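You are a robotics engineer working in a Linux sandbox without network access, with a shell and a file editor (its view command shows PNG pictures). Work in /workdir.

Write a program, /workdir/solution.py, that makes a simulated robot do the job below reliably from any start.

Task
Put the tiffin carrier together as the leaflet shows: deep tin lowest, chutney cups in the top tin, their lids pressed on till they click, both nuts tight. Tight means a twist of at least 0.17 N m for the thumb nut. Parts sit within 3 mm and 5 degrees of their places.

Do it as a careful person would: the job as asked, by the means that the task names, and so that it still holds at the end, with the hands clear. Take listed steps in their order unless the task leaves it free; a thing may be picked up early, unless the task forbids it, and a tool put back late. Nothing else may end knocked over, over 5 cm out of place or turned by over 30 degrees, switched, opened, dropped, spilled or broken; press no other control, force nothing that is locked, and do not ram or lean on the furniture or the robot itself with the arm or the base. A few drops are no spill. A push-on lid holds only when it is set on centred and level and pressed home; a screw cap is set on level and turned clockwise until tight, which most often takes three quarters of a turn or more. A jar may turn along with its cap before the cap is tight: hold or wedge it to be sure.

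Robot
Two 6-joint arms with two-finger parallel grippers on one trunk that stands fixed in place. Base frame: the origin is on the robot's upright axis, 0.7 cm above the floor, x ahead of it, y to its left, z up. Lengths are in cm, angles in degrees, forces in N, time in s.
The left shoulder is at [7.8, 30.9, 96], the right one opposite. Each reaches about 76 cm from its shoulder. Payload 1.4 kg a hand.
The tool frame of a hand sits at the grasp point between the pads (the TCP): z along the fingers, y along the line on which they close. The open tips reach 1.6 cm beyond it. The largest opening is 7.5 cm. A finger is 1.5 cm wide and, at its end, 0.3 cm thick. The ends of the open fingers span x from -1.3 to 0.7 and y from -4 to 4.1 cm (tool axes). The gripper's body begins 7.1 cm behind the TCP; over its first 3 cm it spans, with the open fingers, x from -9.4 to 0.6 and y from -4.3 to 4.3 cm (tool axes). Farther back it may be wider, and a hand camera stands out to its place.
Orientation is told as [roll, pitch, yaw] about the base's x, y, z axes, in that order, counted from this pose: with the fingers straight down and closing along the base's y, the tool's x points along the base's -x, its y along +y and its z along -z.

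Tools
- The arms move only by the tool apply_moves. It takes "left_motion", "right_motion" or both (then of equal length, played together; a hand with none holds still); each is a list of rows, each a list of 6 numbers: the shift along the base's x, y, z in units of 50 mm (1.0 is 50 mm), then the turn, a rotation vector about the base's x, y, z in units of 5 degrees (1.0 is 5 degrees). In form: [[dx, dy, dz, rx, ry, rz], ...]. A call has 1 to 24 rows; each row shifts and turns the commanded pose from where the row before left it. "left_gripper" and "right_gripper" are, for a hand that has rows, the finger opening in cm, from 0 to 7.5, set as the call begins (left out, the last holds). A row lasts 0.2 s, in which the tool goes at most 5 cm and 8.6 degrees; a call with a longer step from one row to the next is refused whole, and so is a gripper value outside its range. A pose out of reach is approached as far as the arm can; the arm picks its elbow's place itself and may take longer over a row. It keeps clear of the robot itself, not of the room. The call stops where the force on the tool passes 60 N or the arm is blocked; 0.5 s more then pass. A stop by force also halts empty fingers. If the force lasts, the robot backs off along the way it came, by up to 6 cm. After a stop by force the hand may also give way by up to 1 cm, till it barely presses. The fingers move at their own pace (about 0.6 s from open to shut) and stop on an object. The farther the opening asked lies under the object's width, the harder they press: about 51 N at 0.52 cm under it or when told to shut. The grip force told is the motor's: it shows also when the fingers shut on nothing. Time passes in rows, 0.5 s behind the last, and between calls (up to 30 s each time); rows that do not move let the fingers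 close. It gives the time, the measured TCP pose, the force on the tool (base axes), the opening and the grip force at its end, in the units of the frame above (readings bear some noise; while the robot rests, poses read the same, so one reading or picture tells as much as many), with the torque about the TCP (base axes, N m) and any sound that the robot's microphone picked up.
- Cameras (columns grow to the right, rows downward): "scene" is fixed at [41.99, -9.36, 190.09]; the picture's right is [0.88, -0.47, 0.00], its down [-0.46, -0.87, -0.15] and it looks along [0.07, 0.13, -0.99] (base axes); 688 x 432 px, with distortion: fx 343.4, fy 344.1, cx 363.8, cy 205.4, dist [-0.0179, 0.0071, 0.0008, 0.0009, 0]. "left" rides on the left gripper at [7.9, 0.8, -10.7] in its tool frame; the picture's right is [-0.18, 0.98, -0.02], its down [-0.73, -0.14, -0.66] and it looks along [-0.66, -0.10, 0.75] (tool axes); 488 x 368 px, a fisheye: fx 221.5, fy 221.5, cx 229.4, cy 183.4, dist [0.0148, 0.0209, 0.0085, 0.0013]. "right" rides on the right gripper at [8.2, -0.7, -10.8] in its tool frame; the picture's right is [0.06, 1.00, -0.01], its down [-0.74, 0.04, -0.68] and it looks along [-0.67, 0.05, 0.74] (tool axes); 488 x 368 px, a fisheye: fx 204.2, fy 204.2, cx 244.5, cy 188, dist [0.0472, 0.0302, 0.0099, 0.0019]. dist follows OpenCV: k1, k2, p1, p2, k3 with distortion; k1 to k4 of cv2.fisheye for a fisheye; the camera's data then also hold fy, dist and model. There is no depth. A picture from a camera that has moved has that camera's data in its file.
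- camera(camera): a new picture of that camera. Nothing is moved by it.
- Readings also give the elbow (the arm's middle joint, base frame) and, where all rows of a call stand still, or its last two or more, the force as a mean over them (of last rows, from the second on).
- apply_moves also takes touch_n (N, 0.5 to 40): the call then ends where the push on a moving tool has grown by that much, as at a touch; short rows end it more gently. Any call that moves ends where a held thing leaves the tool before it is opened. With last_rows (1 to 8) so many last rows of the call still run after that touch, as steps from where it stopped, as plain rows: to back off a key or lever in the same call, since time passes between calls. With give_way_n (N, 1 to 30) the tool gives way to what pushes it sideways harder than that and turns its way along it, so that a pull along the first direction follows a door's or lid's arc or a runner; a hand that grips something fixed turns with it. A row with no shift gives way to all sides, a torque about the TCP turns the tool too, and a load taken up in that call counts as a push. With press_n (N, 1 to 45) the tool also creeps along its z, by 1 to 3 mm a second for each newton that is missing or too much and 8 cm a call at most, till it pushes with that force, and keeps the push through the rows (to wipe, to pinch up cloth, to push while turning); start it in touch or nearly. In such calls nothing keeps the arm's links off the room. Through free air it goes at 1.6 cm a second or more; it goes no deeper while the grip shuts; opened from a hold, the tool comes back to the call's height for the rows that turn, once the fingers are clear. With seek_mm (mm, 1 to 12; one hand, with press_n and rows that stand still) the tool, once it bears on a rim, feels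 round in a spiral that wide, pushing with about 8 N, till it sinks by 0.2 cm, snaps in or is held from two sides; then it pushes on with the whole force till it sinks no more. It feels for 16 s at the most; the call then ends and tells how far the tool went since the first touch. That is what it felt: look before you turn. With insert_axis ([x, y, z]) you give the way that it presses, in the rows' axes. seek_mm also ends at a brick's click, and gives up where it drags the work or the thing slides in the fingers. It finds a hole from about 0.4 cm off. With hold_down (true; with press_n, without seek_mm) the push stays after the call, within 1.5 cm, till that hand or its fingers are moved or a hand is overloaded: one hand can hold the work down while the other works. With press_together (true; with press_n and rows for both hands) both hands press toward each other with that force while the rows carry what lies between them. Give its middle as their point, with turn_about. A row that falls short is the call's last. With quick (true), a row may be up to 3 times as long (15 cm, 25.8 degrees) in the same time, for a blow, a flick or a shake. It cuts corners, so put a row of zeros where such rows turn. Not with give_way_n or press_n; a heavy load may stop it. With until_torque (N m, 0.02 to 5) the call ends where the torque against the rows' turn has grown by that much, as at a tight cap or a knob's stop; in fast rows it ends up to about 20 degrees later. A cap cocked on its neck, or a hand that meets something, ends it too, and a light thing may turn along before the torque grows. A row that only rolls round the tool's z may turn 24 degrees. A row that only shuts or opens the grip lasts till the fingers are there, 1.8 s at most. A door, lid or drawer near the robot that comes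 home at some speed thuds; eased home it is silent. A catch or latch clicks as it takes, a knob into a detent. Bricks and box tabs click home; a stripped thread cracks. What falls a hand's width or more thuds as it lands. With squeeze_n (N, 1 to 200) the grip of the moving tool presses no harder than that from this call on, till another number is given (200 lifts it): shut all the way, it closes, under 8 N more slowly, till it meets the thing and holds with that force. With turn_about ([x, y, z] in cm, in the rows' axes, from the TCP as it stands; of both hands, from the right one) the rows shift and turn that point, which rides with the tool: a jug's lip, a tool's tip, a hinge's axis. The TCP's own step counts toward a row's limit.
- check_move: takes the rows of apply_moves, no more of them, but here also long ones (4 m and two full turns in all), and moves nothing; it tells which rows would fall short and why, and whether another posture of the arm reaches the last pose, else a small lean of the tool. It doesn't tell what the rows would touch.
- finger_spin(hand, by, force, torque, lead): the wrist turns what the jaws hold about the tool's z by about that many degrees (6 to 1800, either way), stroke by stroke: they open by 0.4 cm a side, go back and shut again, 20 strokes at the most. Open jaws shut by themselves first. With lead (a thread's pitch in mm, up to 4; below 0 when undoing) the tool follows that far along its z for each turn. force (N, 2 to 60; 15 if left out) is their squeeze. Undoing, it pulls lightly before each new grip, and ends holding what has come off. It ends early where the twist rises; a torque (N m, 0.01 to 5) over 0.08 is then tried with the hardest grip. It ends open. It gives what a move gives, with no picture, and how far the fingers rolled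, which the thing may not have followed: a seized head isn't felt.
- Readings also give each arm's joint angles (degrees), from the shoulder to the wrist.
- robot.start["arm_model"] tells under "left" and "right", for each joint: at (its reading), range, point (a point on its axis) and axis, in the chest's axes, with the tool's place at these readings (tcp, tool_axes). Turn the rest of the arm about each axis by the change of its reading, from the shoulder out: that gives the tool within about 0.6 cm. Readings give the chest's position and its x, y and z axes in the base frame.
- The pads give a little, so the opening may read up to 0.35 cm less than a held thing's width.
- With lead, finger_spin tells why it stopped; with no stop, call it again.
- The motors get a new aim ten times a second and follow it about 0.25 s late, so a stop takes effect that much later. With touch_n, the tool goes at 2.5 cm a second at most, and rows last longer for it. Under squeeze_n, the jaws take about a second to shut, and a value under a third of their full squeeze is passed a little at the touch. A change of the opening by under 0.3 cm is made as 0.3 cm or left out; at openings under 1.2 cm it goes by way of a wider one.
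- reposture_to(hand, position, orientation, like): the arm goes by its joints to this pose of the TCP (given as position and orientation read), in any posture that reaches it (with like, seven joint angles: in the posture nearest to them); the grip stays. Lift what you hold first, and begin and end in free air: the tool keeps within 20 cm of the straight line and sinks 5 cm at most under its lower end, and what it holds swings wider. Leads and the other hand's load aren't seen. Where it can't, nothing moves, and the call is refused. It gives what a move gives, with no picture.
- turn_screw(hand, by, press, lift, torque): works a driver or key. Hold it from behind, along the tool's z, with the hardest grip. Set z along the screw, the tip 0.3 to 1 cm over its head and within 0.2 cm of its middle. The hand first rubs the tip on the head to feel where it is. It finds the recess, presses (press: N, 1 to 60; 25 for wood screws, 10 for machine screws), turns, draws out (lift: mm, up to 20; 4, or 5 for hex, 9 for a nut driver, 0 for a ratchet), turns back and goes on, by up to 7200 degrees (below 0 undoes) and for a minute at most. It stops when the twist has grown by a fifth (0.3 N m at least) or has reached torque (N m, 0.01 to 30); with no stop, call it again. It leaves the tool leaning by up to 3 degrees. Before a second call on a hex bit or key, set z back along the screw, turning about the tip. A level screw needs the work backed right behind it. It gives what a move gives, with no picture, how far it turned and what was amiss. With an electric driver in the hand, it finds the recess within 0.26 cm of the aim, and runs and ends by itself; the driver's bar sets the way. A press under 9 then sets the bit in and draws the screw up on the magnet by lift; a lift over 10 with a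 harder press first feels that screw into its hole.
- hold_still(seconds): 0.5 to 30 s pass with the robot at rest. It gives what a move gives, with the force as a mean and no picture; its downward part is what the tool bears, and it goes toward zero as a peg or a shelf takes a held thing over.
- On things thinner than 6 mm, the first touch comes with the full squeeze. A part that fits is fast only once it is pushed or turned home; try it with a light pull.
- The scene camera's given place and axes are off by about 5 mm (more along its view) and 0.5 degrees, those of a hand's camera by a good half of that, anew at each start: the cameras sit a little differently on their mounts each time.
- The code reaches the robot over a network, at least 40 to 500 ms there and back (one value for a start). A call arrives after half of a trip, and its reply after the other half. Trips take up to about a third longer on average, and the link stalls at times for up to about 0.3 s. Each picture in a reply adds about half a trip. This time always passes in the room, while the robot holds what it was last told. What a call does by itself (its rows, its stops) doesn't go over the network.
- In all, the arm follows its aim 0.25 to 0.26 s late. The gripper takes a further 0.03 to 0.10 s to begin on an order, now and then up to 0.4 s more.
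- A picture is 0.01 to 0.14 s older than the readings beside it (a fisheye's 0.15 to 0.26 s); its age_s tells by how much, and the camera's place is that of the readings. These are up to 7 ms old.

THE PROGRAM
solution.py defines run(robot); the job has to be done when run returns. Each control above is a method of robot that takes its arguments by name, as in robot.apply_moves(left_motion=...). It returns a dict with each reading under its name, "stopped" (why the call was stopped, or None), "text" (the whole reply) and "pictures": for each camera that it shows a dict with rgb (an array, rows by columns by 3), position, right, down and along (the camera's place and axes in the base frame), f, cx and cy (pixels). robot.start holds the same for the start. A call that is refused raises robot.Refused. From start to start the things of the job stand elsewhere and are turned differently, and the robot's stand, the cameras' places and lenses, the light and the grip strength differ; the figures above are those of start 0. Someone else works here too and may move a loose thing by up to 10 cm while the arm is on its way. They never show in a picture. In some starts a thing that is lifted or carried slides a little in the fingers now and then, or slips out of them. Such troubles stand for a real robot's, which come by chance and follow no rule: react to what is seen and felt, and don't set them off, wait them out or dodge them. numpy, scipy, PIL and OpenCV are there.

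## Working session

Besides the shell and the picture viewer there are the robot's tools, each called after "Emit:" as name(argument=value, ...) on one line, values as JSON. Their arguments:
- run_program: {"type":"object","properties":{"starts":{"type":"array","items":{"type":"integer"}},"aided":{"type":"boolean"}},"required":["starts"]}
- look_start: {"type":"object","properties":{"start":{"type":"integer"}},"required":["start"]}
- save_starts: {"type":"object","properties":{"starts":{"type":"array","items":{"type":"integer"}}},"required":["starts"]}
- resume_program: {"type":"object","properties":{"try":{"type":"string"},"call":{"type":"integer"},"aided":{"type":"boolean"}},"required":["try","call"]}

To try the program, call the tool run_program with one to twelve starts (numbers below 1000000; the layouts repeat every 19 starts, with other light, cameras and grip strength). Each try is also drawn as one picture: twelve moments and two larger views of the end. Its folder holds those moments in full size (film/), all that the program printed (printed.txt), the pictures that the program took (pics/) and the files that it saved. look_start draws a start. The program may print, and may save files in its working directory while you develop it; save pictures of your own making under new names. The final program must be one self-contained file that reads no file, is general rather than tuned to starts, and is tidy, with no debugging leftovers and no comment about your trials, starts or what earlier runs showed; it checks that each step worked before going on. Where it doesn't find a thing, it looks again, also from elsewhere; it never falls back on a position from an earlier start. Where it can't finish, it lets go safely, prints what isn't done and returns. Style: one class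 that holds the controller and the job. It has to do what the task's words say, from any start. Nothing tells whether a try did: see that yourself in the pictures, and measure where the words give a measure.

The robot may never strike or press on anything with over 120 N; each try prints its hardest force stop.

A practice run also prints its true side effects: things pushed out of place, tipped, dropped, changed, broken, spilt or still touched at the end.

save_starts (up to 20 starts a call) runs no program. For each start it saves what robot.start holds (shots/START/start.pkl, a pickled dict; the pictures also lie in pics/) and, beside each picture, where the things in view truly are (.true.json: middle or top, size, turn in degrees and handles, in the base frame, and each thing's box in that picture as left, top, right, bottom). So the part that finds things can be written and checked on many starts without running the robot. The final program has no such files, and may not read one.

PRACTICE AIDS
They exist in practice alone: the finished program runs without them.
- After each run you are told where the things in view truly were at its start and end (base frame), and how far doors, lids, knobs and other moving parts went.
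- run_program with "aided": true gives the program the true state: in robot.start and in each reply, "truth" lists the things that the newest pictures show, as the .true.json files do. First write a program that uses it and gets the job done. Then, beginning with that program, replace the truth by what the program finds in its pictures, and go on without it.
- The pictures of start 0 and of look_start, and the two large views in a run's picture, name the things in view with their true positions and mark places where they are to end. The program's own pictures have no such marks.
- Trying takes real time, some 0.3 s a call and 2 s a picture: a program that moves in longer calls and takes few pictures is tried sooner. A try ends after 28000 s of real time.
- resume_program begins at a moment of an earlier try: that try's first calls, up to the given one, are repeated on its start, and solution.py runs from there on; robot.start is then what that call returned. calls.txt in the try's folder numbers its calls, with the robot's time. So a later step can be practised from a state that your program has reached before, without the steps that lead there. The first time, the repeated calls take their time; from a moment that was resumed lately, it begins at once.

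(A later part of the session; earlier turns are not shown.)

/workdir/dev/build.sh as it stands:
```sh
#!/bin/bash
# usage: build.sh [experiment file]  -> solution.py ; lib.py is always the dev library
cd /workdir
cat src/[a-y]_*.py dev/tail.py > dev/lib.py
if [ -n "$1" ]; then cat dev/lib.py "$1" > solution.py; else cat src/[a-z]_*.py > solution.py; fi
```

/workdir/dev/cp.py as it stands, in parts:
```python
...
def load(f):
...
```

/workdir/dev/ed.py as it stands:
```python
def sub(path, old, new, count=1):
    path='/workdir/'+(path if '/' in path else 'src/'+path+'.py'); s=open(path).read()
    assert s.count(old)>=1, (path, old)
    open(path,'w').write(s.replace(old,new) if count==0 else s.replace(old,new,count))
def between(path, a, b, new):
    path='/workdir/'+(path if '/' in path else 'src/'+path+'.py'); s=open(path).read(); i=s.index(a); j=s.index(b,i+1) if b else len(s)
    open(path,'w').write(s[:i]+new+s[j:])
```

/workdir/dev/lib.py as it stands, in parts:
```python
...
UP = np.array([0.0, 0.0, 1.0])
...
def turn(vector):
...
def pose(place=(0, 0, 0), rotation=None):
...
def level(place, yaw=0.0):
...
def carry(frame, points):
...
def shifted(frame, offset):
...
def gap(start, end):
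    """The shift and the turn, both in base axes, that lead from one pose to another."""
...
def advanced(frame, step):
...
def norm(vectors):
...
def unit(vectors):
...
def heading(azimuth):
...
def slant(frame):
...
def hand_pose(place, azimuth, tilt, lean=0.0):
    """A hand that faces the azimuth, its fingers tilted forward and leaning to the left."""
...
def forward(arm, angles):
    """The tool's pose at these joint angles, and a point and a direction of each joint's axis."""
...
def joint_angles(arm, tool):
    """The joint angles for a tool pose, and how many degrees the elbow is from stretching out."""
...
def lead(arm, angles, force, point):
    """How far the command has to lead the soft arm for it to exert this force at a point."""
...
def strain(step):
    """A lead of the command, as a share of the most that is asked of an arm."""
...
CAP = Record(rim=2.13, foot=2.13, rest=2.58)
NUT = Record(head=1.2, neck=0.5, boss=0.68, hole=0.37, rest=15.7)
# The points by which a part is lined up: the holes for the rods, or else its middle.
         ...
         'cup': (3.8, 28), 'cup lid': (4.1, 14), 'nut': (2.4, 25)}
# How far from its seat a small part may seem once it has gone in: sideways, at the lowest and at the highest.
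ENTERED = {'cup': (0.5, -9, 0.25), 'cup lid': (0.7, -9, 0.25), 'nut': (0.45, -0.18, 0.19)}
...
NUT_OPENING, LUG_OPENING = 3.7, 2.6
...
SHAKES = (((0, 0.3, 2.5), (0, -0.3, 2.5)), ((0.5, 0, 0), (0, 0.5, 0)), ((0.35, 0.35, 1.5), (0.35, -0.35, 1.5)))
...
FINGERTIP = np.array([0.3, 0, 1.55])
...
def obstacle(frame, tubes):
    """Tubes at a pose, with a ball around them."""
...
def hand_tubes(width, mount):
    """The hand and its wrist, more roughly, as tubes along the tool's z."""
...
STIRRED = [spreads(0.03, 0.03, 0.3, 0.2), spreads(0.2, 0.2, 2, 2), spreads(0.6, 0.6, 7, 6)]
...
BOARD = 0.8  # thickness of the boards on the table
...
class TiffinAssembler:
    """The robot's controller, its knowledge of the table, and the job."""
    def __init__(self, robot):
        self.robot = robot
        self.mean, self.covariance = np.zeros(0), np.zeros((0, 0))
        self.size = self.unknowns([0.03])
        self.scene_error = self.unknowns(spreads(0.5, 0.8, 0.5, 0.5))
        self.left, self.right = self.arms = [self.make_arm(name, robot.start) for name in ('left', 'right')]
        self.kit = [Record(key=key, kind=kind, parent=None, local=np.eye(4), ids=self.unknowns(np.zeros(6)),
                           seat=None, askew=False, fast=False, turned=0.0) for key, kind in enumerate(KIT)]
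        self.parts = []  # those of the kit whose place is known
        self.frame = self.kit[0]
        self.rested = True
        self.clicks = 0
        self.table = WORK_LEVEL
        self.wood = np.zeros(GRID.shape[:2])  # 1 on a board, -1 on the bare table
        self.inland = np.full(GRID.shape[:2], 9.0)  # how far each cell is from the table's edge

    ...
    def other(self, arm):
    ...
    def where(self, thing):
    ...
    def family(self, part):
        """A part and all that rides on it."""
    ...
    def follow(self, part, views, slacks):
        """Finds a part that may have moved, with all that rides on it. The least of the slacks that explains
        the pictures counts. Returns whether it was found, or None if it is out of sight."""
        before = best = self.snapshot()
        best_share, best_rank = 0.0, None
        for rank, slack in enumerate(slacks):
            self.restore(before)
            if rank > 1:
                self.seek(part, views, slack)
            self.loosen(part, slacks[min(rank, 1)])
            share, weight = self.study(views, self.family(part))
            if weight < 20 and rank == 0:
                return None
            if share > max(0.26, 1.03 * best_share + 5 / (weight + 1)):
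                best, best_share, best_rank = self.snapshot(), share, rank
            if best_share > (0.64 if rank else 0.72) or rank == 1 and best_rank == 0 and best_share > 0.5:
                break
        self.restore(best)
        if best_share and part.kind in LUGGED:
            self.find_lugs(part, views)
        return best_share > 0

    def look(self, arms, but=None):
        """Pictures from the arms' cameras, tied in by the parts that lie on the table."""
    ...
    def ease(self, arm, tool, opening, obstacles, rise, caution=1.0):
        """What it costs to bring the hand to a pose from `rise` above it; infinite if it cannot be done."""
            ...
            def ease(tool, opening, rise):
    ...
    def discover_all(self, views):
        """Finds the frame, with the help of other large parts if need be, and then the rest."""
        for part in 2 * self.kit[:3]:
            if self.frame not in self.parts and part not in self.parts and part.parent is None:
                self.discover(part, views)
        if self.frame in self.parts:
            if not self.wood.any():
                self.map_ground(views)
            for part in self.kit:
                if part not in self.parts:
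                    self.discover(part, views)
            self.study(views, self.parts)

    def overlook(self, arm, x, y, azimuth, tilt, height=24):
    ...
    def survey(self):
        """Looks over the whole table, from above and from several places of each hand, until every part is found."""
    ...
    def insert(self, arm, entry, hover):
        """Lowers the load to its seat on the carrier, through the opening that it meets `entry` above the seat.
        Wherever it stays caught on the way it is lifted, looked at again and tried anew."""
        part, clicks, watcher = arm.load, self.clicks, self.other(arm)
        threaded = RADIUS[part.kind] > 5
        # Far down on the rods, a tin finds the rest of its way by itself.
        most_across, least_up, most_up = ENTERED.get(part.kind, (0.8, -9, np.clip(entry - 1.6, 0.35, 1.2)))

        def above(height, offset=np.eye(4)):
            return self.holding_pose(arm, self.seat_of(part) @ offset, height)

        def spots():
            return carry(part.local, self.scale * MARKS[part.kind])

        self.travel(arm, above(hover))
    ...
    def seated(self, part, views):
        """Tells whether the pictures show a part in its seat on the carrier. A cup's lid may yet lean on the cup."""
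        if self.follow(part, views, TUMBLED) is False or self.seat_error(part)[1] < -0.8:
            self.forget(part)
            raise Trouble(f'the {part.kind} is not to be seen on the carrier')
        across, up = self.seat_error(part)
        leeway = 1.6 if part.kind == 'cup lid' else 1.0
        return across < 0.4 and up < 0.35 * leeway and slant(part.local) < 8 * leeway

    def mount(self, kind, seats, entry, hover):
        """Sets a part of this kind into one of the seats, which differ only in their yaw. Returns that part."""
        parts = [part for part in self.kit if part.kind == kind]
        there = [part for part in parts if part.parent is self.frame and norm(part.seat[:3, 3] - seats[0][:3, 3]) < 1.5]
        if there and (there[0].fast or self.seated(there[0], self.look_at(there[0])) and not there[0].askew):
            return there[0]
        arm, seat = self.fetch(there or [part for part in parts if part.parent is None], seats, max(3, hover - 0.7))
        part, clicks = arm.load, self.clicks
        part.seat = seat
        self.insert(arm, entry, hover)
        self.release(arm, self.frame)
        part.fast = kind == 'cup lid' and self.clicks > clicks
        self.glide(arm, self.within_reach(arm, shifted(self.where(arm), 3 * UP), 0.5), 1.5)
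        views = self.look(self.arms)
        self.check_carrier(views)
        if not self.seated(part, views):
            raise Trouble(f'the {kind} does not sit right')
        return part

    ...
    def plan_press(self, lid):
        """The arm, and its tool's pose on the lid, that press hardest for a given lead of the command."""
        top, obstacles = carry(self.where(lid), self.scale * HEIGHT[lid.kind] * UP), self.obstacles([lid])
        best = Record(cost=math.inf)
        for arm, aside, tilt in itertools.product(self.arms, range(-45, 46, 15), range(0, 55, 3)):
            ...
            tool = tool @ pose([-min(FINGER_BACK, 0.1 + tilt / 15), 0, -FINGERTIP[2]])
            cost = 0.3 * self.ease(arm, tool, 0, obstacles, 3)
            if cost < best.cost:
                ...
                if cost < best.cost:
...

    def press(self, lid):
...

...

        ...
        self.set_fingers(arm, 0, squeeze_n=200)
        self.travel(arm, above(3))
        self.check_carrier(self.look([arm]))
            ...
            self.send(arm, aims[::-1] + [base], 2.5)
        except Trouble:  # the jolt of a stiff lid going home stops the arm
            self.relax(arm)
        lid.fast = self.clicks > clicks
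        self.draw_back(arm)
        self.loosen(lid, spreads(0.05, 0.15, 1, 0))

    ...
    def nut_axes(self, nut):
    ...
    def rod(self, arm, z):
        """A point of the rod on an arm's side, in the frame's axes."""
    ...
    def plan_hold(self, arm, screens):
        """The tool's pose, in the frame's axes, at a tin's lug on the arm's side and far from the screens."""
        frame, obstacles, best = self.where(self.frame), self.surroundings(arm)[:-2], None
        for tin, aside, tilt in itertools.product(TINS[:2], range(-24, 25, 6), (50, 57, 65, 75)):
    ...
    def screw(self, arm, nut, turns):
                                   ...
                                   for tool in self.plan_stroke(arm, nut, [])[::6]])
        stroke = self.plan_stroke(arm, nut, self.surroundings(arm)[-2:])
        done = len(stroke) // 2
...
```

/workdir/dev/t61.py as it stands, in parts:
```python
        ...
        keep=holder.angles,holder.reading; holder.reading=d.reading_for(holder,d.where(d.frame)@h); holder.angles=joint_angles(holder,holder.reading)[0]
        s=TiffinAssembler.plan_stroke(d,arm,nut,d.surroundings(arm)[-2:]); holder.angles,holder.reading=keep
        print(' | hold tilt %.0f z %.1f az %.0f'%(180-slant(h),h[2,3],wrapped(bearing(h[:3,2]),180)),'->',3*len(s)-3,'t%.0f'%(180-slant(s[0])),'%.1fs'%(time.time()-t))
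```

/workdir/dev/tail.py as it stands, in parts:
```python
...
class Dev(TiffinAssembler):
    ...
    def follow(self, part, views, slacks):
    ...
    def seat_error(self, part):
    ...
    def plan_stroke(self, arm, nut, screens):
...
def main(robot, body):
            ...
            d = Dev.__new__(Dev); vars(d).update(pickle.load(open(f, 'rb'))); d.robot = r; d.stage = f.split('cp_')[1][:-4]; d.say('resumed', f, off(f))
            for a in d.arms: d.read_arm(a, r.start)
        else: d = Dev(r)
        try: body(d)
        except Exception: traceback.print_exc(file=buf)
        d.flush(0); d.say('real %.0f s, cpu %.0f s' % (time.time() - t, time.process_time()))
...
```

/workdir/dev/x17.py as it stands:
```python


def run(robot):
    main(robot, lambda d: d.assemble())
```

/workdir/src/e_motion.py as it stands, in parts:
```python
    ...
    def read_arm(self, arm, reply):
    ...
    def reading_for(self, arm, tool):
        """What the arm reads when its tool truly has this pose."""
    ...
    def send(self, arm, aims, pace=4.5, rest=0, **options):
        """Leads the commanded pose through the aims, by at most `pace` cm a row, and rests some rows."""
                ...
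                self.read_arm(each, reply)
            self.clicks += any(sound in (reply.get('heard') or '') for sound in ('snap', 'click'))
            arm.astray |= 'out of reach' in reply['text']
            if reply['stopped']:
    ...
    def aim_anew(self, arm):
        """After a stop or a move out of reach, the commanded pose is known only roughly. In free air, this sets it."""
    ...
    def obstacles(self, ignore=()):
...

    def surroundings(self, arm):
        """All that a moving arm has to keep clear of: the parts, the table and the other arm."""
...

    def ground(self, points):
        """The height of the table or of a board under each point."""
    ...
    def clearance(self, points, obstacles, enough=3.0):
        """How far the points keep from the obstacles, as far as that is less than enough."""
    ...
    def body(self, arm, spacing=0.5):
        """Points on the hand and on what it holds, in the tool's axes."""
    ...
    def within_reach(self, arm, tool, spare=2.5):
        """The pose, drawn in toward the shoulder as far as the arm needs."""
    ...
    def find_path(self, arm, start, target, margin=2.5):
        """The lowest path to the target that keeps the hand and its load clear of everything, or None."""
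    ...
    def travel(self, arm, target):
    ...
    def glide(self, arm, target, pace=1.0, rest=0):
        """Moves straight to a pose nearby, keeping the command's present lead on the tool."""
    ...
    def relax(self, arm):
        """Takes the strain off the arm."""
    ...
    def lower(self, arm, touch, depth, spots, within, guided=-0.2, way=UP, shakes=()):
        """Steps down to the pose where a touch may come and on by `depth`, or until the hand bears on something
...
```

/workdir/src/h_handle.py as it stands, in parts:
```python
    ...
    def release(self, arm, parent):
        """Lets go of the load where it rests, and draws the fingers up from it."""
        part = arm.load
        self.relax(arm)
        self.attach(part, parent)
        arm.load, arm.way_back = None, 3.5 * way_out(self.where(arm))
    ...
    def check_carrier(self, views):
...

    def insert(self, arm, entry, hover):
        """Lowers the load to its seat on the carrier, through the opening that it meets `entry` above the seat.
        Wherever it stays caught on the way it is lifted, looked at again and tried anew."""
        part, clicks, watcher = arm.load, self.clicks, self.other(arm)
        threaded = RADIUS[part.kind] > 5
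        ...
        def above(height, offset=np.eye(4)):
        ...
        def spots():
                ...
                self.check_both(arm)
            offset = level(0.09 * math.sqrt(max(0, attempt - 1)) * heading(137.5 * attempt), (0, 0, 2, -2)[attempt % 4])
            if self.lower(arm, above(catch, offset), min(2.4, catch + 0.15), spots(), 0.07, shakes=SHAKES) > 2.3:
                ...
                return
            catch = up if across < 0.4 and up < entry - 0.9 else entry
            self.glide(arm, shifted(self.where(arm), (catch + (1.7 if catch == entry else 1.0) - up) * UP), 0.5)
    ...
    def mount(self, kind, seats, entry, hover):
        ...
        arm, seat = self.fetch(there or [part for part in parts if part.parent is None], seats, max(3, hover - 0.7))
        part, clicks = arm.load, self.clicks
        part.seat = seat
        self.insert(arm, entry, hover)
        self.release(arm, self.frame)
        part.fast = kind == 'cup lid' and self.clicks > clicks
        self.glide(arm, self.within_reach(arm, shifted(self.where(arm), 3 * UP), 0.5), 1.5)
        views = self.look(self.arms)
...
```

```bash
cd /workdir/dev; cp -r ../src /workdir/dev/src_032b; cat > e.py <<'EOF'
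from ed import *
# 2: links
between('e_motion','    def surroundings(self, arm):','    def ground(','''    def limbs(self, arm, room):
        """An arm as obstacles: its hand, and its links with this much room around their axes."""
        limbs, joints = [obstacle(self.where(arm), hand_tubes(arm.width, arm.mount))], forward(arm, arm.angles)[1]
        for start, end in zip(joints[1:3], joints[2:4]):
            along = unit(end - start)
            link = pose(start, turn(unit(np.cross(UP, along)) * math.acos(along[2])))
            limbs.append(obstacle(link, np.array([(0, 0, 0, room, -4, norm(end - start))])))
        return limbs

    def scenery(self, arm):
        """The table, and the parts but for the arm's load."""
        return self.obstacles([arm.load]) + [obstacle(np.eye(4), np.array([(0, 0, 0, 200, self.table - 9, self.table + BOARD)]))]

    def surroundings(self, arm):
        """All that a travelling arm has to keep clear of."""
        return self.scenery(arm) + self.limbs(self.other(arm), 9)

''')
sub('j_screw','self.surroundings(arm)[:-2]','self.scenery(arm)')
sub('j_screw','self.surroundings(arm)[-2:]','self.limbs(holder, 5)')
# 3: clicks
sub('e_motion',"""            self.clicks += any(sound in (reply.get('heard') or '') for sound in ('snap', 'click'))
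""","""            if self.closing and any(sound in (reply.get('heard') or '') for sound in ('snap', 'click')):
                self.closing.fast = True
""")
sub('d_estimate',"        self.clicks = 0\n","        self.closing = None  # the cup lid that a click would come from\n")
sub('h_handle',"part, clicks, watcher = arm.load, self.clicks, self.other(arm)","part, watcher = arm.load, self.other(arm)")
sub('h_handle',"""        part, clicks = arm.load, self.clicks
        part.seat = seat
""","""        part = arm.load
        part.seat, part.fast, self.closing = seat, False, part if kind == 'cup lid' else None
""")
sub('h_handle',"        part.fast = kind == 'cup lid' and self.clicks > clicks\n","")
sub('i_press',"cost = 0.3 * self.ease(arm, tool, 0, obstacles, 3)","cost = 0.3 * self.ease(arm, tool, 0, obstacles, 1)")
between('i_press',"        self.travel(arm, above(3))","        except Trouble:","""        hover = self.within_reach(arm, above(3), 4)
        self.travel(arm, hover)
        self.closing, arm.way_back = lid, (hover - above(-1))[:3, 3]
        self.check_carrier(self.look([arm]))
        self.lower(arm, above(0.2), 0.25, [FINGERTIP], 0.15)
        base, angles, aims = arm.reading, arm.angles, []
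        try:
            for force in np.arange(2.5, 53, 2.5):
                aim = advanced(base, lead(arm, angles, -force * UP, carry(base, FINGERTIP)))
                slid = norm((carry(arm.reading, FINGERTIP) - carry(base, FINGERTIP))[:2])
                if lid.fast or strain(gap(arm.reading, aim)) > 1.1 or slid > 1.5:
                    break
                aims.append(aim)
                self.send(arm, [aim], 1.0)
            self.send(arm, aims[::-1] + [base], 2.5)
""")
sub('i_press',"        lid.fast = self.clicks > clicks\n","")
# 4: dim parts
sub('d_estimate',"seat=None, askew=False, fast=False, turned=0.0)","seat=None, dim=False, askew=False, fast=False, turned=0.0)")
sub('d_estimate',"if share > max(0.26, 1.03","if share > max(0.15 if part.dim else 0.26, 1.03")
sub('g_survey',"""        if part not in self.parts:
            self.survey()
""","""        if part not in self.parts:
            self.survey()
        part.dim |= norm(self.where(part)[:3, 3] - place) < 0.8  # it has not moved, so it must show poorly
""")
# 1: nut by feel
sub('h_handle',"    def insert(self, arm, entry, hover):",'''    def feel_rod(self, arm, touch, spots, side):
        """Taps a rod's tip with the held nut, a little beside its hole. Tells how far below the touch pose that is."""
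        depth = self.lower(arm, touch @ pose([0, side * (NUT.hole + NUT.boss) / 2, 0]), 1.2, spots, 0.1, guided=-9)
        self.relax(arm)
        self.glide(arm, shifted(self.where(arm), 1.7 * UP), 0.5)
        return depth

    def insert(self, arm, entry, hover):''')
between('h_handle',"            offset = level(0.09","            catch = up if across","""            rise = catch
            if part.kind == 'nut':  # it drops onto its rod by less than the pictures can tell
                rise -= self.feel_rod(arm, above(catch), spots(), (-1) ** attempt) + NUT.drop
            offset = level(0.09 * math.sqrt(max(0, attempt - 1)) * heading(137.5 * attempt), (0, 0, 2, -2)[attempt % 4])
@@
""")
EOF
python3 e.py; grep -n "@@" -B12 -A6 ../src/h_handle.py; grep -E "STEP 1[45]" -A60 ../runs/032_start90/out.txt | grep -E "STEP|lower|seat error|shake|nut  " | head -40
```

```text
225-            if attempt % 3 == 0:
226-                spot = min(carry(above(entry), spots()), key=lambda spot: norm(spot - watcher.foot))
227-                self.watch(watcher, spot + (0 if threaded else HEIGHT[part.kind] + 0.7) * UP,
228-                           [above(hover), above(entry), above(0)], (0, 45, -45)[attempt // 3])
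229-                self.check_both(arm)
230-            if catch == entry:
231-                self.lower(arm, above(entry + 1.1), 0, spots(), 0.2)
232-                self.check_both(arm)
233-            rise = catch
234-            if part.kind == 'nut':  # it drops onto its rod by less than the pictures can tell
235-                rise -= self.feel_rod(arm, above(catch), spots(), (-1) ** attempt) + NUT.drop
236-            offset = level(0.09 * math.sqrt(max(0, attempt - 1)) * heading(137.5 * attempt), (0, 0, 2, -2)[attempt % 4])
237:@@
238-            catch = up if across < 0.4 and up < entry - 0.9 else entry
239-            self.glide(arm, shifted(self.where(arm), (catch + (1.7 if catch == entry else 1.0) - up) * UP), 0.5)
240-        raise Trouble(f'the {part.kind} does not go into its place')
241-
242-    def seated(self, part, views):
243-        """Tells whether the pictures show a part in its seat on the carrier. A cup's lid may yet lean on the cup."""
[1249] STEP 14 start_nut ['left', 4.0] t=1407
[1262]     lower 0.27 of 0.00 in 8 calls miss [-0.02 -0.04] lag [ 0.1   0.03 -0.09]
[1269]     lower 0.09 of 0.00 in 5 calls miss [-0.09  0.01] lag [ 0.01  0.04 -0.17]
[1275]     lower -0.02 of 0.00 in 6 calls miss [ 0.11 -0.02] lag [0.19 0.02 0.  ]
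[1288]     lower 0.01 of 0.00 in 3 calls miss [ 0.09 -0.01] lag [ 0.04 -0.19 -0.6 ]
[1306]     shake [-0.07 -0.04 -0.15]
[1310]     lower 0.52 of 0.75 in 19 calls miss [0.15 0.08] lag [ 0.17 -0.02  0.49]
[1314]   seat error nut [0.16 0.15] z/s 15.85
[1314] nut         true [44.8, 2.1, 90.1] 37.0 0 err [-0.53 -0.05 -0.41] yaw 15.4 tilt 1.1
[1321]   seat error nut [0.04 0.29] z/s 15.99
[1321] nut         true [44.8, 2.1, 90.1] 37.0 0 err [-0.67 -0.13 -0.27] yaw 15.2 tilt 0.3
[1321]   seat error nut [0.04 0.29] z/s 15.99
[1321] nut         true [44.8, 2.1, 90.1] 37.0 0 err [-0.67 -0.13 -0.27] yaw 15.2 tilt 0.3
[1352]   seat error nut [0.06 0.18] z/s 15.88
[1352] nut         true [44.8, 2.1, 90.1] 37.0 0 err [-0.64 -0.09 -0.38] yaw 15.0 tilt 1.1
[1352]   seat error nut [0.06 0.18] z/s 15.88
[1352] nut         true [44.8, 2.1, 90.1] 37.0 0 err [-0.64 -0.09 -0.38] yaw 15.0 tilt 1.1
[1468] STEP 15 start_nut ['right', inf] t=1750
[1482]     lower 0.10 of 0.00 in 7 calls miss [0.03 0.01] lag [ 0.12 -0.08 -0.31]
[1489]     lower 0.09 of 0.00 in 5 calls miss [-0.14  0.02] lag [ 0.   -0.19 -0.23]
[1494]     lower -0.02 of 0.00 in 5 calls miss [ 0.04 -0.03] lag [ 0.01 -0.2  -0.29]
[1510]     lower 0.25 of 0.00 in 5 calls miss [-0.04 -0.1 ] lag [ 0.03 -0.44 -0.24]
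[1525]     shake [ 0.01 -0.04  0.03]
[1529]     shake [-0.01 -0.    0.03]
[1532]     shake [ 0.05 -0.19  0.01]
[1536]     lower 0.24 of 0.75 in 23 calls miss [0.   0.04] lag [-0.15 -0.18  0.88]
[1540]   seat error nut [0.17 0.44] z/s 16.14
[1540] nut         true [42.9, -11.7, 90.1] -98.0 0 err [-0.54  0.02 -0.13] yaw 45.6 tilt 0.5
[1541]     lower 0.30 of 0.00 in 0 calls miss [0.02 0.06] lag [ 0.07 -0.23 -0.85]
[1560]     shake [-0.22 -0.12  0.01]
[1564]     shake [-0.09  0.03  0.03]
[1568]     shake [ 0.03 -0.02  0.02]
[1571]     lower 0.20 of 0.75 in 27 calls miss [-0.02 -0.12] lag [-0.07 -0.26  0.49]
[1575]   seat error nut [0.21 0.46] z/s 16.15
[1575] nut         true [42.6, -12.2, 90.1] -99.0 0 err [-0.5   0.04 -0.11] yaw 45.4 tilt 0.5
[1576]     lower 0.17 of 0.00 in 0 calls miss [0.09 0.05] lag [-0.06 -0.18 -0.73]
[1595]     shake [0.16 0.05 0.05]
[1601]     shake [-0.27  0.01  0.05]
[1604]     shake [-0.04 -0.08  0.06]
[1609]     lower 0.15 of 0.75 in 30 calls miss [-0.05 -0.05] lag [ 0.21 -0.36  0.72]
```

```bash
cd /workdir/dev; cat > e.py <<'EOF'
from ed import *
between('h_handle',"    def feel_rod(self","    def insert(self",'''    def feel_rod(self, arm, start, spots, side):
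        """Taps a rod's tip with the held nut, just beside its hole. Tells how far above its seat the nut then seems."""
        self.lower(arm, start @ pose([0, side * (NUT.hole + NUT.boss) / 2, 0]), 1.5, spots, 0.1, guided=-9)
        tip = self.seat_error(arm.load)[1]
        self.relax(arm)
        self.glide(arm, shifted(self.where(arm), 1.9 * UP), 0.5)
        return tip

''')
between('h_handle',"            rise = catch\n","            catch = up if across","""            # A nut drops onto its rod by less than the pictures can tell, so that is felt.
            bias = self.feel_rod(arm, above(0.9), spots(), (-1) ** attempt) - NUT.drop if part.kind == 'nut' else 0
            offset = level(0.09 * math.sqrt(max(0, attempt - 1)) * heading(137.5 * attempt), (0, 0, 2, -2)[attempt % 4])
            depth = self.lower(arm, above(catch + bias, offset), min(2.4, catch + 0.15), spots(), 0.07, shakes=SHAKES)
            if depth > 2.3:
                self.lower(arm, above(0), 0.15, spots(), 0.3, guided=entry, shakes=SHAKES[1:2])
            self.relax(arm)
            views = self.look(self.arms)
            self.check_carrier(views)
            self.follow(part, views, STIRRED if threaded else STIRRED[:2])
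            across, up = self.seat_error(part)
            perched = part.kind == 'nut' and (catch - depth > NUT.drop - 0.08 or up < -0.45)
            if part.fast or across < most_across and up < most_up and not perched:
                return
""")
sub('h_handle',"most_across, least_up, most_up = ENTERED.get(part.kind, (0.8, -9, np.clip","most_across, most_up = ENTERED.get(part.kind, (0.8, np.clip")
sub('h_handle',"(catch + (1.7 if catch == entry else 1.0) - up)","(catch + bias + (1.7 if catch == entry else 1.0) - up)")
between('b_shapes',"# How far from its seat a small","TILTS =","""# How far from its seat a small part may seem once it has gone in: sideways and upward.
ENTERED = {'cup': (0.5, 0.25), 'cup lid': (0.7, 0.25), 'nut': (0.55, 0.7)}
# How far from its seat it may seem once it is let go: upward, and by its lean. A lid may yet lean on its cup.
SEATED = {'cup lid': (0.56, 13), 'nut': (0.65, 9)}
""")
sub('b_shapes',"hole=0.37, rest=15.7)","hole=0.37, rest=15.7, drop=0.24)")
between('h_handle',"        leeway = 1.6 if","    def mount(","""        most_up, most_lean = SEATED.get(part.kind, (0.35, 8))
        return across < 0.4 and up < most_up and slant(part.local) < most_lean

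""")
sub('h_handle'," A cup's lid may yet lean on the cup.\"\"\"","\"\"\"")
sub('dev/t61.py',"d.surroundings(arm)[-2:]","d.limbs(holder,5)")
EOF
python3 e.py; cd ..; bash dev/build.sh dev/x17.py; cd dev; cat cp.py; grep -n "clicks\|surroundings" ../src/*.py tail.py; OMP_NUM_THREADS=1 python3 t61.py
```

```text
from lib import *
class R: log=[0]; truth=None
def load(f):
    d = Dev.__new__(Dev); vars(d).update(pickle.load(open('/workdir/runs/'+f+'.pkl','rb'))); d.robot=R; return d
../src/e_motion.py:88:    def surroundings(self, arm):
../src/e_motion.py:140:        obstacles, points = self.surroundings(arm), self.body(arm, 0.8)
../src/e_motion.py:241:        obstacles = self.surroundings(arm)
../src/i_press.py:21:        """Presses a lid with shut fingertips, ever harder, until it clicks or the arm can do no more."""
030_start65 [44.13 -0.2  72.76] 91 0.989
   0.5 126 t37   0.8 120 t49   1.0 102 t54 | hold tilt 57 z 6.0 az 0 -> 102 t54 2.9s
   0.5 120 t31   0.8 108 t43   1.0 102 t54 | hold tilt 75 z 9.1 az -0 -> 102 t54 2.9s
030_start63 [46.31  6.94 72.79] 95 0.961
   0.5 120 t37   0.8 102 t54   1.0 90 t54 | hold tilt 75 z 8.9 az 0 -> 90 t54 3.0s
   0.5 120 t31   0.8 108 t37   1.0 108 t49 | hold tilt 65 z 9.0 az -0 -> 108 t49 2.1s
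030_start57 [50.9  -3.49 73.22] 84 1.012
   0.5 102 t43   0.8 90 t43   1.0 90 t54 | hold tilt 57 z 9.6 az 0 -> 90 t54 1.6s
   0.5 114 t31   0.8 108 t43   1.0 102 t54 | hold tilt 65 z 6.0 az -0 -> 102 t54 2.6s
030_start70 [43.69 -0.84 73.54] 86 0.97
   0.5 114 t37   0.8 102 t54   1.0 84 t54 | hold tilt 65 z 9.1 az 0 -> 84 t54 2.8s
   0.5 132 t25   0.8 120 t37   1.0 114 t43 | hold tilt 65 z 9.1 az -0 -> 114 t43 3.1s
030_start68 [48.71 -1.7  73.54] 84 1.007
   0.5 102 t31   0.8 96 t43   1.0 96 t54 | hold tilt 57 z 9.6 az 0 -> 96 t54 2.2s
   0.5 120 t31   0.8 114 t49   1.0 108 t54 | hold tilt 75 z 9.3 az -0 -> 108 t54 2.5s
029_start39 [ 50.46 -10.84  73.44] 80 1.0
   0.5 90 t43   0.8 90 t54   1.0 84 t54 | hold tilt 57 z 9.5 az -0 -> 84 t54 1.2s
   0.5 114 t37   0.8 102 t49   1.0 90 t54 | hold tilt 75 z 9.2 az 0 -> 90 t54 2.9s
```

```bash
cd /workdir/dev; cat > e.py <<'EOF'
from ed import *
sub('h_handle',"""            if catch == entry:
                self.lower(arm, above(entry + 1.1)""","""            if catch == entry:
                self.aim_anew(arm)
                self.lower(arm, above(entry + 1.1)""")
sub('dev/cp.py',"d.robot=R; return d","d.robot=R; d.closing=None\n    for p in d.kit: p.dim=False\n    return d")
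sub('dev/tail.py',"            for a in d.arms: d.read_arm(a, r.start)\n","            for a in d.arms: d.read_arm(a, r.start)\n            d.closing = None\n            for p in d.kit: p.dim = False\n")
EOF
python3 e.py; cd ..; bash dev/build.sh dev/x17.py; cd dev
cat > t71.py <<'EOF'
from cp import *
import glob
for f in sorted(glob.glob('/workdir/runs/03[02]*/cp_14.pkl')):
    run=f.split('/')[-2]; d=load(run+'/cp_14'); print(run,d.where(d.frame)[:3,3].round(),end=' ')
    nut=[p for p in d.family(d.frame) if p.kind=='nut'][0]
    for arm in d.arms:
        nut.local=pose(d.rod(arm,NUT.rest)); holder=d.other(arm); t=time.time()
        def setp(a,T): a.reading=d.reading_for(a,T); a.angles=joint_angles(a,a.reading)[0]
        for a in d.arms: setp(a,hand_pose([22, -50 * a.mirror, 100], -40 * a.mirror, 0)); a.width=a.opening=3.7
        s=TiffinAssembler.plan_stroke(d,arm,nut,[])
        h=d.plan_hold(holder,[obstacle(d.nut_axes(nut)@tool,hand_tubes(NUT_OPENING,arm.mount)) for tool in s[::6]])
        setp(holder,d.where(d.frame)@h); holder.width=1.6
        s=TiffinAssembler.plan_stroke(d,arm,nut,d.limbs(holder,5))
        T=d.within_reach(arm,shifted(d.nut_axes(nut)@s[len(s)//2],3*UP))
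        print('|',3*len(s)-3,[m for m in (2.5,1.2,.4) if d.find_path(arm,d.where(arm),T,m)][:1],'links %.1f'%min(d.clearance(carry(d.nut_axes(nut)@x,d.body(arm,1.0)),d.limbs(holder,0.01)[1:],30) for x in s[::5]),end=' ')
    print()
EOF
OMP_NUM_THREADS=1 python3 t71.py
```

```text
030_start57 [52. -4. 73.] | 96 [2.5] links 24.3 | 102 [2.5] links 25.2 
030_start63 [47.  7. 73.] | 114 [2.5] links 24.2 | 72 [2.5] links 26.3 
030_start65 [44.  0. 73.] | 120 [2.5] links 25.8 | 90 [2.5] links 25.2 
030_start67 [45. -3. 74.] | 102 [2.5] links 22.3 | 90 [2.5] links 24.4 
030_start68 [51. -2. 74.] | 96 [2.5] links 24.7 | 96 [2.5] links 25.7 
030_start70 [44. -1. 74.] | 108 [2.5] links 24.7 | 96 [2.5] links 26.7 
030_start73 [43. 13. 73.] | 120 [2.5] links 22.3 | 78 [2.5] links 22.6 
030_start74 [47. -2. 75.] | 102 [2.5] links 23.7 | 84 [2.5] links 21.9 
030_start75 [43.  6. 73.] | 120 [2.5] links 23.8 | 90 [2.5] links 26.8 
032_start77 [ 48. -12.  74.] | 90 [2.5] links 23.9 | 102 [2.5] links 26.7 
032_start78 [44. -5. 74.] | 96 [2.5] links 24.5 | 120 [2.5] links 26.4 
032_start79 [47.  2. 74.] | 102 [2.5] links 27.0 | 108 [2.5] links 25.0 
032_start80 [42. -4. 74.] | 96 [2.5] links 24.7 | 114 [2.5] links 26.5 
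032_start81 [43. -5. 73.] | 84 [2.5] links 22.7 | 120 [2.5] links 25.0 
032_start83 [ 55. -14.  74.] | 42 [2.5] links 27.5 | 108 [2.5] links 26.5 
032_start88 [50.  0. 74.] | 96 [2.5] links 22.6 | 102 [2.5] links 22.8 
032_start90 [43. -5. 73.] | 108 [2.5] links 22.9 | 120 [2.5] links 24.0 
```

```bash
cd /workdir/dev; cat lg.sh; for s in 77 78 83; do echo == $s; grep -E "STEP|Setback|!!|FIND|LUGS|DETOUR|Error|Not done" ../runs/032_start$s/out.txt | cut -c1-150 | grep -B1 -E "Setback|!!|FIND|LUGS" | grep -v '^--'; done
```

```text
#!/bin/bash
# lg.sh run_start from to [grep -v pattern]
awk -v a=$2 -v b=$3 '{ if (match($0,/^\[[0-9]+\]/)) n=substr($0,2,RLENGTH-2)+0; if (n>=a && n<=b) print }' /workdir/runs/$1/out.txt | grep -vE "${4:-zzzz}" | sed -E 's/ +/ /g; s/\[ /[/g; s/ \]/]/g' | cut -c1-170
== 77
[189] STEP 3 thread ['deep tin'] t=227
Setback: the deep tin does not sit right
[623] STEP 6 put_cup [2] t=686
[628] FIND AGAIN cup
[856] STEP 9 close_cup [2] t=931
[885]  !! stopped in row 16 (right hand): the held thing left the tool; the commanded pose is now the measured one heard: thud | stopped in row 16 (ri
Setback: stopped in row 16 (right hand): the held thing left the tool; the commanded pose is now the measured one
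[1042]  !! None heard: snap
[1045] STEP 10 close_cup [1] t=1139
[1131]  !! None heard: snap
[1134] STEP 11 close_cup [0] t=1235
[1229]  !! None heard: snap
[1232] STEP 12 thread ['tiffin lid'] t=1349
Setback: the tiffin lid does not sit right
== 78
[39] STEP 2 place_frame [] t=85
[57] FIND AGAIN cup
[969] STEP 9 close_cup [2] t=1311
[1063]  !! None heard: snap
[1066] STEP 10 close_cup [1] t=1445
[1163]  !! None heard: snap
[1166] STEP 11 close_cup [0] t=1578
[1331]  !! None heard: snap
[1722] STEP 15 start_nut ['right', inf] t=2424
[2028]  !! stopped in row 1 (left hand): the held thing left the tool; the commanded pose is now the measured one stopped in row 1 (left hand): the he
Setback: stopped in row 1 (left hand): the held thing left the tool; the commanded pose is now the measured one
[2159] STEP 16 tighten_nut ['left'] t=3155
[2217]  !! stopped in row 2 (left hand): the held thing left the tool; the commanded pose is now the measured one stopped in row 2 (left hand): the he
Setback: stopped in row 2 (left hand): the held thing left the tool; the commanded pose is now the measured one
[2403] STEP 17 tighten_nut ['right'] t=3518
Setback: a nut is off its rod
== 83
[39] STEP 2 place_frame [] t=77
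[96] FIND AGAIN cup
[111] FIND AGAIN cup
[126] FIND AGAIN cup
[141] FIND AGAIN cup
[514] STEP 5 thread ['top tin'] t=615
[541] LUGS top tin 15.049780119504435
[678] LUGS top tin 19.766234380043354
Setback: the top tin does not sit right
[805] STEP 6 put_cup [2] t=936
Setback: the cup does not sit right
[1271] STEP 9 close_cup [2] t=1425
[1363]  !! None heard: snap
[1366] STEP 10 close_cup [1] t=1524
[1460]  !! None heard: snap
[1463] STEP 11 close_cup [0] t=1627
[1565]  !! None heard: snap
```

```bash
cd /workdir/dev; bash lg.sh 032_start78 1985 2030 ; python3 cl.py 032_start78 left 2022 2029; echo; bash lg.sh 032_start78 2190 2218; python3 cl.py 032_start78 left 2206 2218; bash lg.sh 032_start78 2403 2440
```

```text
[1989] stroke 4.90 36 [0.02 0.02 0.09 0.05 0.04 0.06 0.05 0.06 0.03 0.09 0.1 0.06] w 2.47
[1994] follow frame 0.44/1178 0.45/1180 0.46/1158 moved [-0.01 -0.05 0.] [-0. 0. 0.] 
[1997] shut 2.52 59.0
[2009] stroke 5.20 36 [0.05 0.06 -0. 0.02 0.05 0.08 0.06 0.08 0.08 0.08 0.1 0.06] w 2.52
[2014] follow frame 0.44/1178 0.45/1185 0.44/1165 moved [-0.02 -0.04 0.] [-0. 0. 0.] 
[2017] shut 2.47 58.8
[2028] !! stopped in row 1 (left hand): the held thing left the tool; the commanded pose is now the measured one stopped in row 1 (left hand): the held thing left the too
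Setback: stopped in row 1 (left hand): the held thing left the tool; the commanded pose is now the measured one
2022 apply ('r', 3, [0.0, 0.1, -0.1, -0.5, -0.4, -9.2]) [43.6  3.  82.2] [-12.3 -73.2 -86.5] F [0.4 1.2 0.1] 1.08 
2023 apply ('r', 1, [0.0, 0.0, -0.0, -0.2, -0.1, -3.0]) [43.6  3.1 82.2] [-12.4 -73.2 -86.4] F [ 2.5 -0.7 -0.6] 1.08 
2024 apply ('r', 1, [0.0, 0.0, -0.0, -0.2, -0.1, -3.0]) [43.6  3.  82.2] [-12.4 -73.2 -86.4] F [1.  0.9 0.3] 1.06 
2025 apply ('r', 3, [0.0, 0.1, -0.0, -0.5, -0.4, -9.1]) [43.6  3.1 82.2] [-12.4 -73.2 -86.4] F [1.4 0.9 0.1] 1.06 
2026 apply ('r', 3, [0.0, 0.1, -0.0, -0.5, -0.4, -9.1]) [43.6  3.1 82.2] [-12.4 -73.2 -86.4] F [1.6 0.6 0. ] 1.06 
2027 apply ('r', 3, [0.0, 0.1, 0.0, -0.5, -0.5, -9.0]) [43.6  3.1 82.2] [-12.4 -73.2 -86.4] F [2.4 1.1 0. ] 1.06 
2028 apply ('r', 1, [0.0, 0.0, 0.0, -0.2, -0.2, -3.0]) [43.9  3.4 82.1] [-12.1 -72.6 -86. ] F [-0.2  0.3  0. ] 0.0 
2029 apply ('l', 1, [0.5, 0.5, -0.6, 0.9, -0.3, 1.0]) [44.1  3.6 81.9] [-11.3 -72.2 -86.2] F [-1.4 -0.1  0.7] 0.0 

[2190] follow frame 0.39/627 0.45/551 0.36/658 moved [-0.2 0.17 0.] [-0. -0. -0.4] 
[2190] held right tilt 75 z 9.5
[2190] frame true [41.6, -6.1, 82.1] -102.0 0 err [0.87 0.46 0.36] yaw 0.9 tilt 0.2
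[2190] plan stroke 102 tilt 43
[2195] follow frame 0.47/1855 0.47/1683 0.48/1688 moved [0.07 0.02 -0.] [-0. -0. 0.1] 
[2195] follow nut 0.56/83 0.58/83 moved [-0.01 0.01 0.] [0.1 -0. 0.] 
[2195] seat error nut [0.13 -0.42] z/s 15.27
[2195] nut true [43.1, 1.0, 90.5] 81.0 0 err [0.83 0.52 0.12] yaw -61.8 tilt 0.3
[2195] frame true [41.6, -6.1, 82.1] -102.0 0 err [0.94 0.49 0.36] yaw 1.0 tilt 0.2
[2195] seat error nut [0.13 -0.42] z/s 15.27
[2195] nut true [43.1, 1.0, 90.5] 81.0 0 err [0.83 0.52 0.12] yaw -61.8 tilt 0.3
[2195] frame true [41.6, -6.1, 82.1] -102.0 0 err [0.94 0.49 0.36] yaw 1.0 tilt 0.2
[2204] follow frame 0.50/1439 0.52/1410 0.54/1425 moved [0.39 -0.16 -0.] [0. -0. 0.6] 
[2213] shut 2.18 59.2
[2217] !! stopped in row 2 (left hand): the held thing left the tool; the commanded pose is now the measured one stopped in row 2 (left hand): the held thing left the too
Setback: stopped in row 2 (left hand): the held thing left the tool; the commanded pose is now the measured one
2206 apply ('l', 1, [0.4, -0.6, 0.3, -1.1, -1.2, -0.0]) [41.7  2.6 90.1] [  2.9 -36.5 -15.3] F [-4.6  4.8  2.6] 3.65 
2207 apply ('l', 1, [0.5, -0.5, 0.3, -1.4, -0.9, -0.1]) [41.9  2.8 90.2] [  2.7 -36.5 -14.9] F [-2.7  1.5  4.2] 3.65 
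2208 apply ('l', 1, [0.4, -0.5, 0.2, -1.3, -0.9, -0.2]) [42.2  2.4 90.3] [  2.5 -37.7 -15.1] F [-8.   6.8  2.9] 3.65 
2209 apply ('l', 1, [0.2, -0.3, 0.1, -1.0, -0.3, -0.1]) [42.3  2.4 90.3] [  2.1 -38.  -14.8] F [-3.3  3.3  3.4] 3.65 
2210 apply ('l', 1, [0.1, -0.3, 0.1, -0.8, -0.1, -0.1]) [42.3  2.3 90.3] [  1.8 -37.9 -14.6] F [-4.5  6.9  3. ] 3.65 
2211 apply ('l', 1, [0.1, -0.3, 0.1, -0.7, -0.2, -0.1]) [42.5  2.1 90.4] [  1.4 -38.3 -14.4] F [-5.   6.5  3.4] 3.65 
2212 apply ('l', 1, [-0.0, -0.2, 0.1, -0.5, -0.0, -0.1]) [42.6  2.  90.4] [  1.4 -38.4 -14.3] F [-8.4  9.4  1.4] 3.62 
2213 apply ('l', 1, [0.0, 0.0, 0.0, 0.0, 0.0, 0.0]) left_g=0.0 [42.6  1.5 90.4] [ -0.5 -38.5 -13.4] F [-5.2  5.   1.5] 2.18 
2214 apply ('l', 4, [-1.7, 3.3, -1.9, 7.3, 5.0, -8.5]) [42.7  2.1 90.2] [  0.  -37.9 -21.8] F [-5.5  3.   2.7] 2.14 
2215 apply ('l', 3, [0.0, 0.1, -0.0, -0.6, 0.2, -9.0]) [42.8  2.4 90.3] [ -0.8 -38.  -29.8] F [-1.   1.3  2.5] 2.14 
2216 apply ('l', 3, [0.1, 0.1, 0.0, -0.6, 0.2, -9.0]) [42.9  2.5 90.3] [ -1.7 -38.1 -37.9] F [-1.1  1.   4.3] 2.14 
2217 apply ('l', 3, [0.1, 0.1, 0.0, -0.6, 0.1, -9.0]) [42.7  3.  90.1] [ -0.7 -37.5 -44.4] F [-0.3  0.6 -0.1] 0.0 
2218 apply ('l', 1, [0.0, 0.0, 0.0, 0.0, 0.0, 0.0]) [42.7  3.  90. ] [ -0.8 -37.5 -44.4] F [0.4 0.6 0.2] 0.0 
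[2403] CHECKPOINT 16
[2403] STEP 17 tighten_nut ['right'] t=3518
[2408] plan stroke 114 tilt 49
[2413] follow frame 0.46/761 0.47/766 0.48/725 moved [0.37 -0.17 -0.] [0. -0. 0.4] 
[2419] follow frame 0.49/848 0.49/775 0.48/770 moved [-0.08 -0. 0.] [0. -0. -0.1] 
[2432] shut 1.61 58.6
[2434] follow frame 0.45/678 0.44/558 0.45/688 moved [-0.1 0.01 0.] [0. -0. 0.4] 
[2434] held left tilt 57 z 9.7
[2434] frame true [42.6, -6.5, 82.1] -102.0 0 err [1.42 0.37 0.35] yaw 1.3 tilt 0.2
[2434] plan stroke 108 tilt 49
[2439] follow frame 0.30/1822 0.30/1801 0.28/1734 moved [-0.01 -0. 0.] [0. 0. 0.2] 
[2439] follow nut 0.23/76 0.45/68 0.43/76 0.39/76 moved [-0.66 0.24 0.] [0. -0.2 -0.1] 
[2439] seat error nut [0.58 -0.65] z/s 15.06
[2439] nut true [41.2, -13.6, 90.3] 123.0 0 err [0.93 0.72 0.12] yaw -43.3 tilt 1.0
[2439] frame true [42.6, -6.5, 82.1] -102.0 0 err [1.37 0.39 0.35] yaw 1.4 tilt 0.2
[2439] seat error nut [0.58 -0.65] z/s 15.06
[2439] nut true [41.2, -13.6, 90.3] 123.0 0 err [0.93 0.72 0.12] yaw -43.3 tilt 1.0
[2439] frame true [42.6, -6.5, 82.1] -102.0 0 err [1.37 0.39 0.35] yaw 1.4 tilt 0.2
Setback: a nut is off its rod
```

```bash
cd /workdir/dev; for s in 77 83; do grep -B9 "does not sit right" ../runs/032_start$s/out.txt | sed -E 's/ +/ /g; s/\[ /[/g; s/ \]/]/g' | cut -c1-150 | uniq | awk '!s[$0]++'; done; bash lg.sh 032_start83 39 200 'lower|follow|discover' | head -50
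```

```text
[287] frame true [49.1, -11.3, 81.7] -102.0 0 err [-0.31 -0.04 -0.04] yaw 0.0 tilt 0.2
[294] follow frame 0.55/965 0.55/815 moved [0.01 -0. 0.01] [0. -0. -0.1] 
[294] follow deep tin 0.54/541 0.53/543 moved [-0. -0. 0.] [0. 0. 0.] 
[294] seat error deep tin [0.14 0.43] z/s 1.07
[294] deep tin true [49.0, -11.5, 77.6] 78.0 2 err [-0.27 -0.05 -0.06] yaw -0.1 tilt 2.7
[294] frame true [49.1, -11.3, 81.7] -102.0 0 err [-0.31 -0.03 -0.02] yaw -0.0 tilt 0.1
Setback: the deep tin does not sit right
--
[1376] frame true [48.6, -11.6, 81.7] -104.0 0 err [-0.33 -0.05 0.04] yaw -0.4 tilt 0.1
[1383] follow frame 0.35/1342 0.21/1497 0.30/1501 moved [-0.01 0.01 -0.] [-0. -0. 0.3] 
[1383] follow tiffin lid 0.10/706 0.47/767 0.53/758 0.53/767 moved [-0.63 -0.26 0.58] [-1.3 3.3 -2.1] 
[1383] seat error tiffin lid [1.37 0.96] z/s 14.61
[1383] tiffin lid true [47.6, -12.2, 89.5] 74.0 5 err [-0.27 -0.03 0.1] yaw -0.6 tilt 5.2
[1383] frame true [48.6, -11.6, 81.7] -104.0 0 err [-0.34 -0.04 0.04] yaw -0.1 tilt 0.1
Setback: the tiffin lid does not sit right
[678] follow frame 0.47/1546 0.48/1478 0.47/1530 moved [0.02 -0.03 0.] [0. 0. -0.] 
[678] LUGS top tin 19.766234380043354
[678] follow top tin 0.45/703 0.45/699 0.48/698 0.46/713 0.64/712 moved [0.03 -0.01 -0.01] [1.1 -2. 24.1] 
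[678] seat error top tin [3.52 0.69] z/s 9.81
[678] top tin true [54.9, -11.6, 86.4] -90.0 5 err [-0.16 0.49 -0.14] yaw -0.1 tilt 5.4
[678] frame true [55.0, -12.1, 82.0] -117.0 0 err [-0.06 0.56 -0.12] yaw -0.2 tilt 0.2
Setback: the top tin does not sit right
--
[873] frame true [55.0, -12.1, 82.0] -117.0 0 err [0. 0.67 -0.15] yaw -0.1 tilt 0.2
[880] follow frame 0.53/1622 0.53/1610 moved [0.01 0.01 0.] [-0. 0. 0.1] 
[880] follow cup 0.46/84 0.55/69 0.54/73 0.59/71 moved [0.36 -0.13 -0.42] [0.5 1.4 0.1] 
[880] seat error cup [0.56 -0.56] z/s 9.79
[880] cup true [52.3, -10.5, 85.9] 138.0 0 err [0.44 0.45 -0.62] yaw -59.8 tilt 1.9
[880] frame true [55.0, -12.1, 82.0] -117.0 0 err [0.01 0.67 -0.15] yaw -0.0 tilt 0.2
Setback: the cup does not sit right
[39] CHECKPOINT 01
[39] STEP 2 place_frame [] t=77
[39] plan cup lid 6 right cost 1.3 tilt 0 0.2s
[65] shut 4.26 14.0
[91] plan cup 11 right cost 1.3 tilt 0 0.2s
[96] FIND AGAIN cup
[106] cup true [41.2, -16.0, 75.4] -119.0 0 err [-0.09 0.58 -0.2] yaw -60.9 tilt 3.3
[106] plan cup 11 right cost 1.3 tilt 0 0.2s
[111] FIND AGAIN cup
[121] cup true [41.2, -16.0, 75.4] -119.0 0 err [-0.02 0.64 -0.32] yaw -61.0 tilt 2.9
[121] plan cup 11 right cost 1.3 tilt 0 0.2s
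[126] FIND AGAIN cup
[136] cup true [41.2, -16.0, 75.4] -119.0 0 err [-0.14 0.59 -0.14] yaw -61.0 tilt 2.3
[136] plan cup 11 right cost 1.3 tilt 0 0.2s
[141] FIND AGAIN cup
[151] cup true [41.2, -16.0, 75.4] -119.0 0 err [-0.15 0.63 -0.16] yaw -61.0 tilt 1.4
[152] CHECKPOINT 02
[152] STEP 3 thread ['deep tin'] t=241
[152] plan deep tin 3 right cost 2.0 tilt 30 0.4s
[181] shut 0.19 51.6
```

```bash
cd /workdir; bash dev/build.sh dev/x17.py; cp dev/lib.py dev/libs/lib033.py; python3 -m pyflakes solution.py 2>&1 | head; python3 -c "import solution"; sed -n '/def feel_rod/,/def seated/p' src/h_handle.py; cat src/i_press.py | sed -n '20,60p'
```

```text
python3.13: No module named pyflakes
    def feel_rod(self, arm, start, spots, side):
        """Taps a rod's tip with the held nut, just beside its hole. Tells how far above its seat the nut then seems."""
        self.lower(arm, start @ pose([0, side * (NUT.hole + NUT.boss) / 2, 0]), 1.5, spots, 0.1, guided=-9)
        tip = self.seat_error(arm.load)[1]
        self.relax(arm)
        self.glide(arm, shifted(self.where(arm), 1.9 * UP), 0.5)
        return tip

    def insert(self, arm, entry, hover):
        """Lowers the load to its seat on the carrier, through the opening that it meets `entry` above the seat.
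        Wherever it stays caught on the way it is lifted, looked at again and tried anew."""
        part, watcher = arm.load, self.other(arm)
        threaded = RADIUS[part.kind] > 5
        # Far down on the rods, a tin finds the rest of its way by itself.
        most_across, most_up = ENTERED.get(part.kind, (0.8, np.clip(entry - 1.6, 0.35, 1.2)))

        def above(height, offset=np.eye(4)):
            return self.holding_pose(arm, self.seat_of(part) @ offset, height)

        def spots():
            return carry(part.local, self.scale * MARKS[part.kind])

        self.travel(arm, above(hover))
        catch = entry
        for attempt in range(8):
            if attempt % 3 == 0:
                spot = min(carry(above(entry), spots()), key=lambda spot: norm(spot - watcher.foot))
                self.watch(watcher, spot + (0 if threaded else HEIGHT[part.kind] + 0.7) * UP,
                           [above(hover), above(entry), above(0)], (0, 45, -45)[attempt // 3])
                self.check_both(arm)
            if catch == entry:
                self.aim_anew(arm)
                self.lower(arm, above(entry + 1.1), 0, spots(), 0.2)
                self.check_both(arm)
            # A nut drops onto its rod by less than the pictures can tell, so that is felt.
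            bias = self.feel_rod(arm, above(0.9), spots(), (-1) ** attempt) - NUT.drop if part.kind == 'nut' else 0
            offset = level(0.09 * math.sqrt(max(0, attempt - 1)) * heading(137.5 * attempt), (0, 0, 2, -2)[attempt % 4])
            depth = self.lower(arm, above(catch + bias, offset), min(2.4, catch + 0.15), spots(), 0.07, shakes=SHAKES)
            if depth > 2.3:
                self.lower(arm, above(0), 0.15, spots(), 0.3, guided=entry, shakes=SHAKES[1:2])
            self.relax(arm)
            views = self.look(self.arms)
            self.check_carrier(views)
            self.follow(part, views, STIRRED if threaded else STIRRED[:2])
            across, up = self.seat_error(part)
            perched = part.kind == 'nut' and (catch - depth > NUT.drop - 0.08 or up < -0.45)
            if part.fast or across < most_across and up < most_up and not perched:
                return
            catch = up if across < 0.4 and up < entry - 0.9 else entry
            self.glide(arm, shifted(self.where(arm), (catch + bias + (1.7 if catch == entry else 1.0) - up) * UP), 0.5)
        raise Trouble(f'the {part.kind} does not go into its place')

    def seated(self, part, views):
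    def press(self, lid):
        """Presses a lid with shut fingertips, ever harder, until it clicks or the arm can do no more."""
        arm, offset = self.plan_press(lid)

        def above(height):
            return shifted(offset, self.where(lid)[:3, 3] + height * UP)

        self.park(self.other(arm))
        self.set_fingers(arm, 0, squeeze_n=200)
        hover = self.within_reach(arm, above(3), 4)
        self.travel(arm, hover)
        self.closing, arm.way_back = lid, (hover - above(-1))[:3, 3]
        self.check_carrier(self.look([arm]))
        self.lower(arm, above(0.2), 0.25, [FINGERTIP], 0.15)
        base, angles, aims = arm.reading, arm.angles, []
        try:
            for force in np.arange(2.5, 53, 2.5):
                aim = advanced(base, lead(arm, angles, -force * UP, carry(base, FINGERTIP)))
                slid = norm((carry(arm.reading, FINGERTIP) - carry(base, FINGERTIP))[:2])
                if lid.fast or strain(gap(arm.reading, aim)) > 1.1 or slid > 1.5:
                    break
                aims.append(aim)
                self.send(arm, [aim], 1.0)
            self.send(arm, aims[::-1] + [base], 2.5)
        except Trouble:  # the jolt of a stiff lid going home stops the arm
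            self.relax(arm)
        self.draw_back(arm)
        self.loosen(lid, spreads(0.05, 0.15, 1, 0))
```

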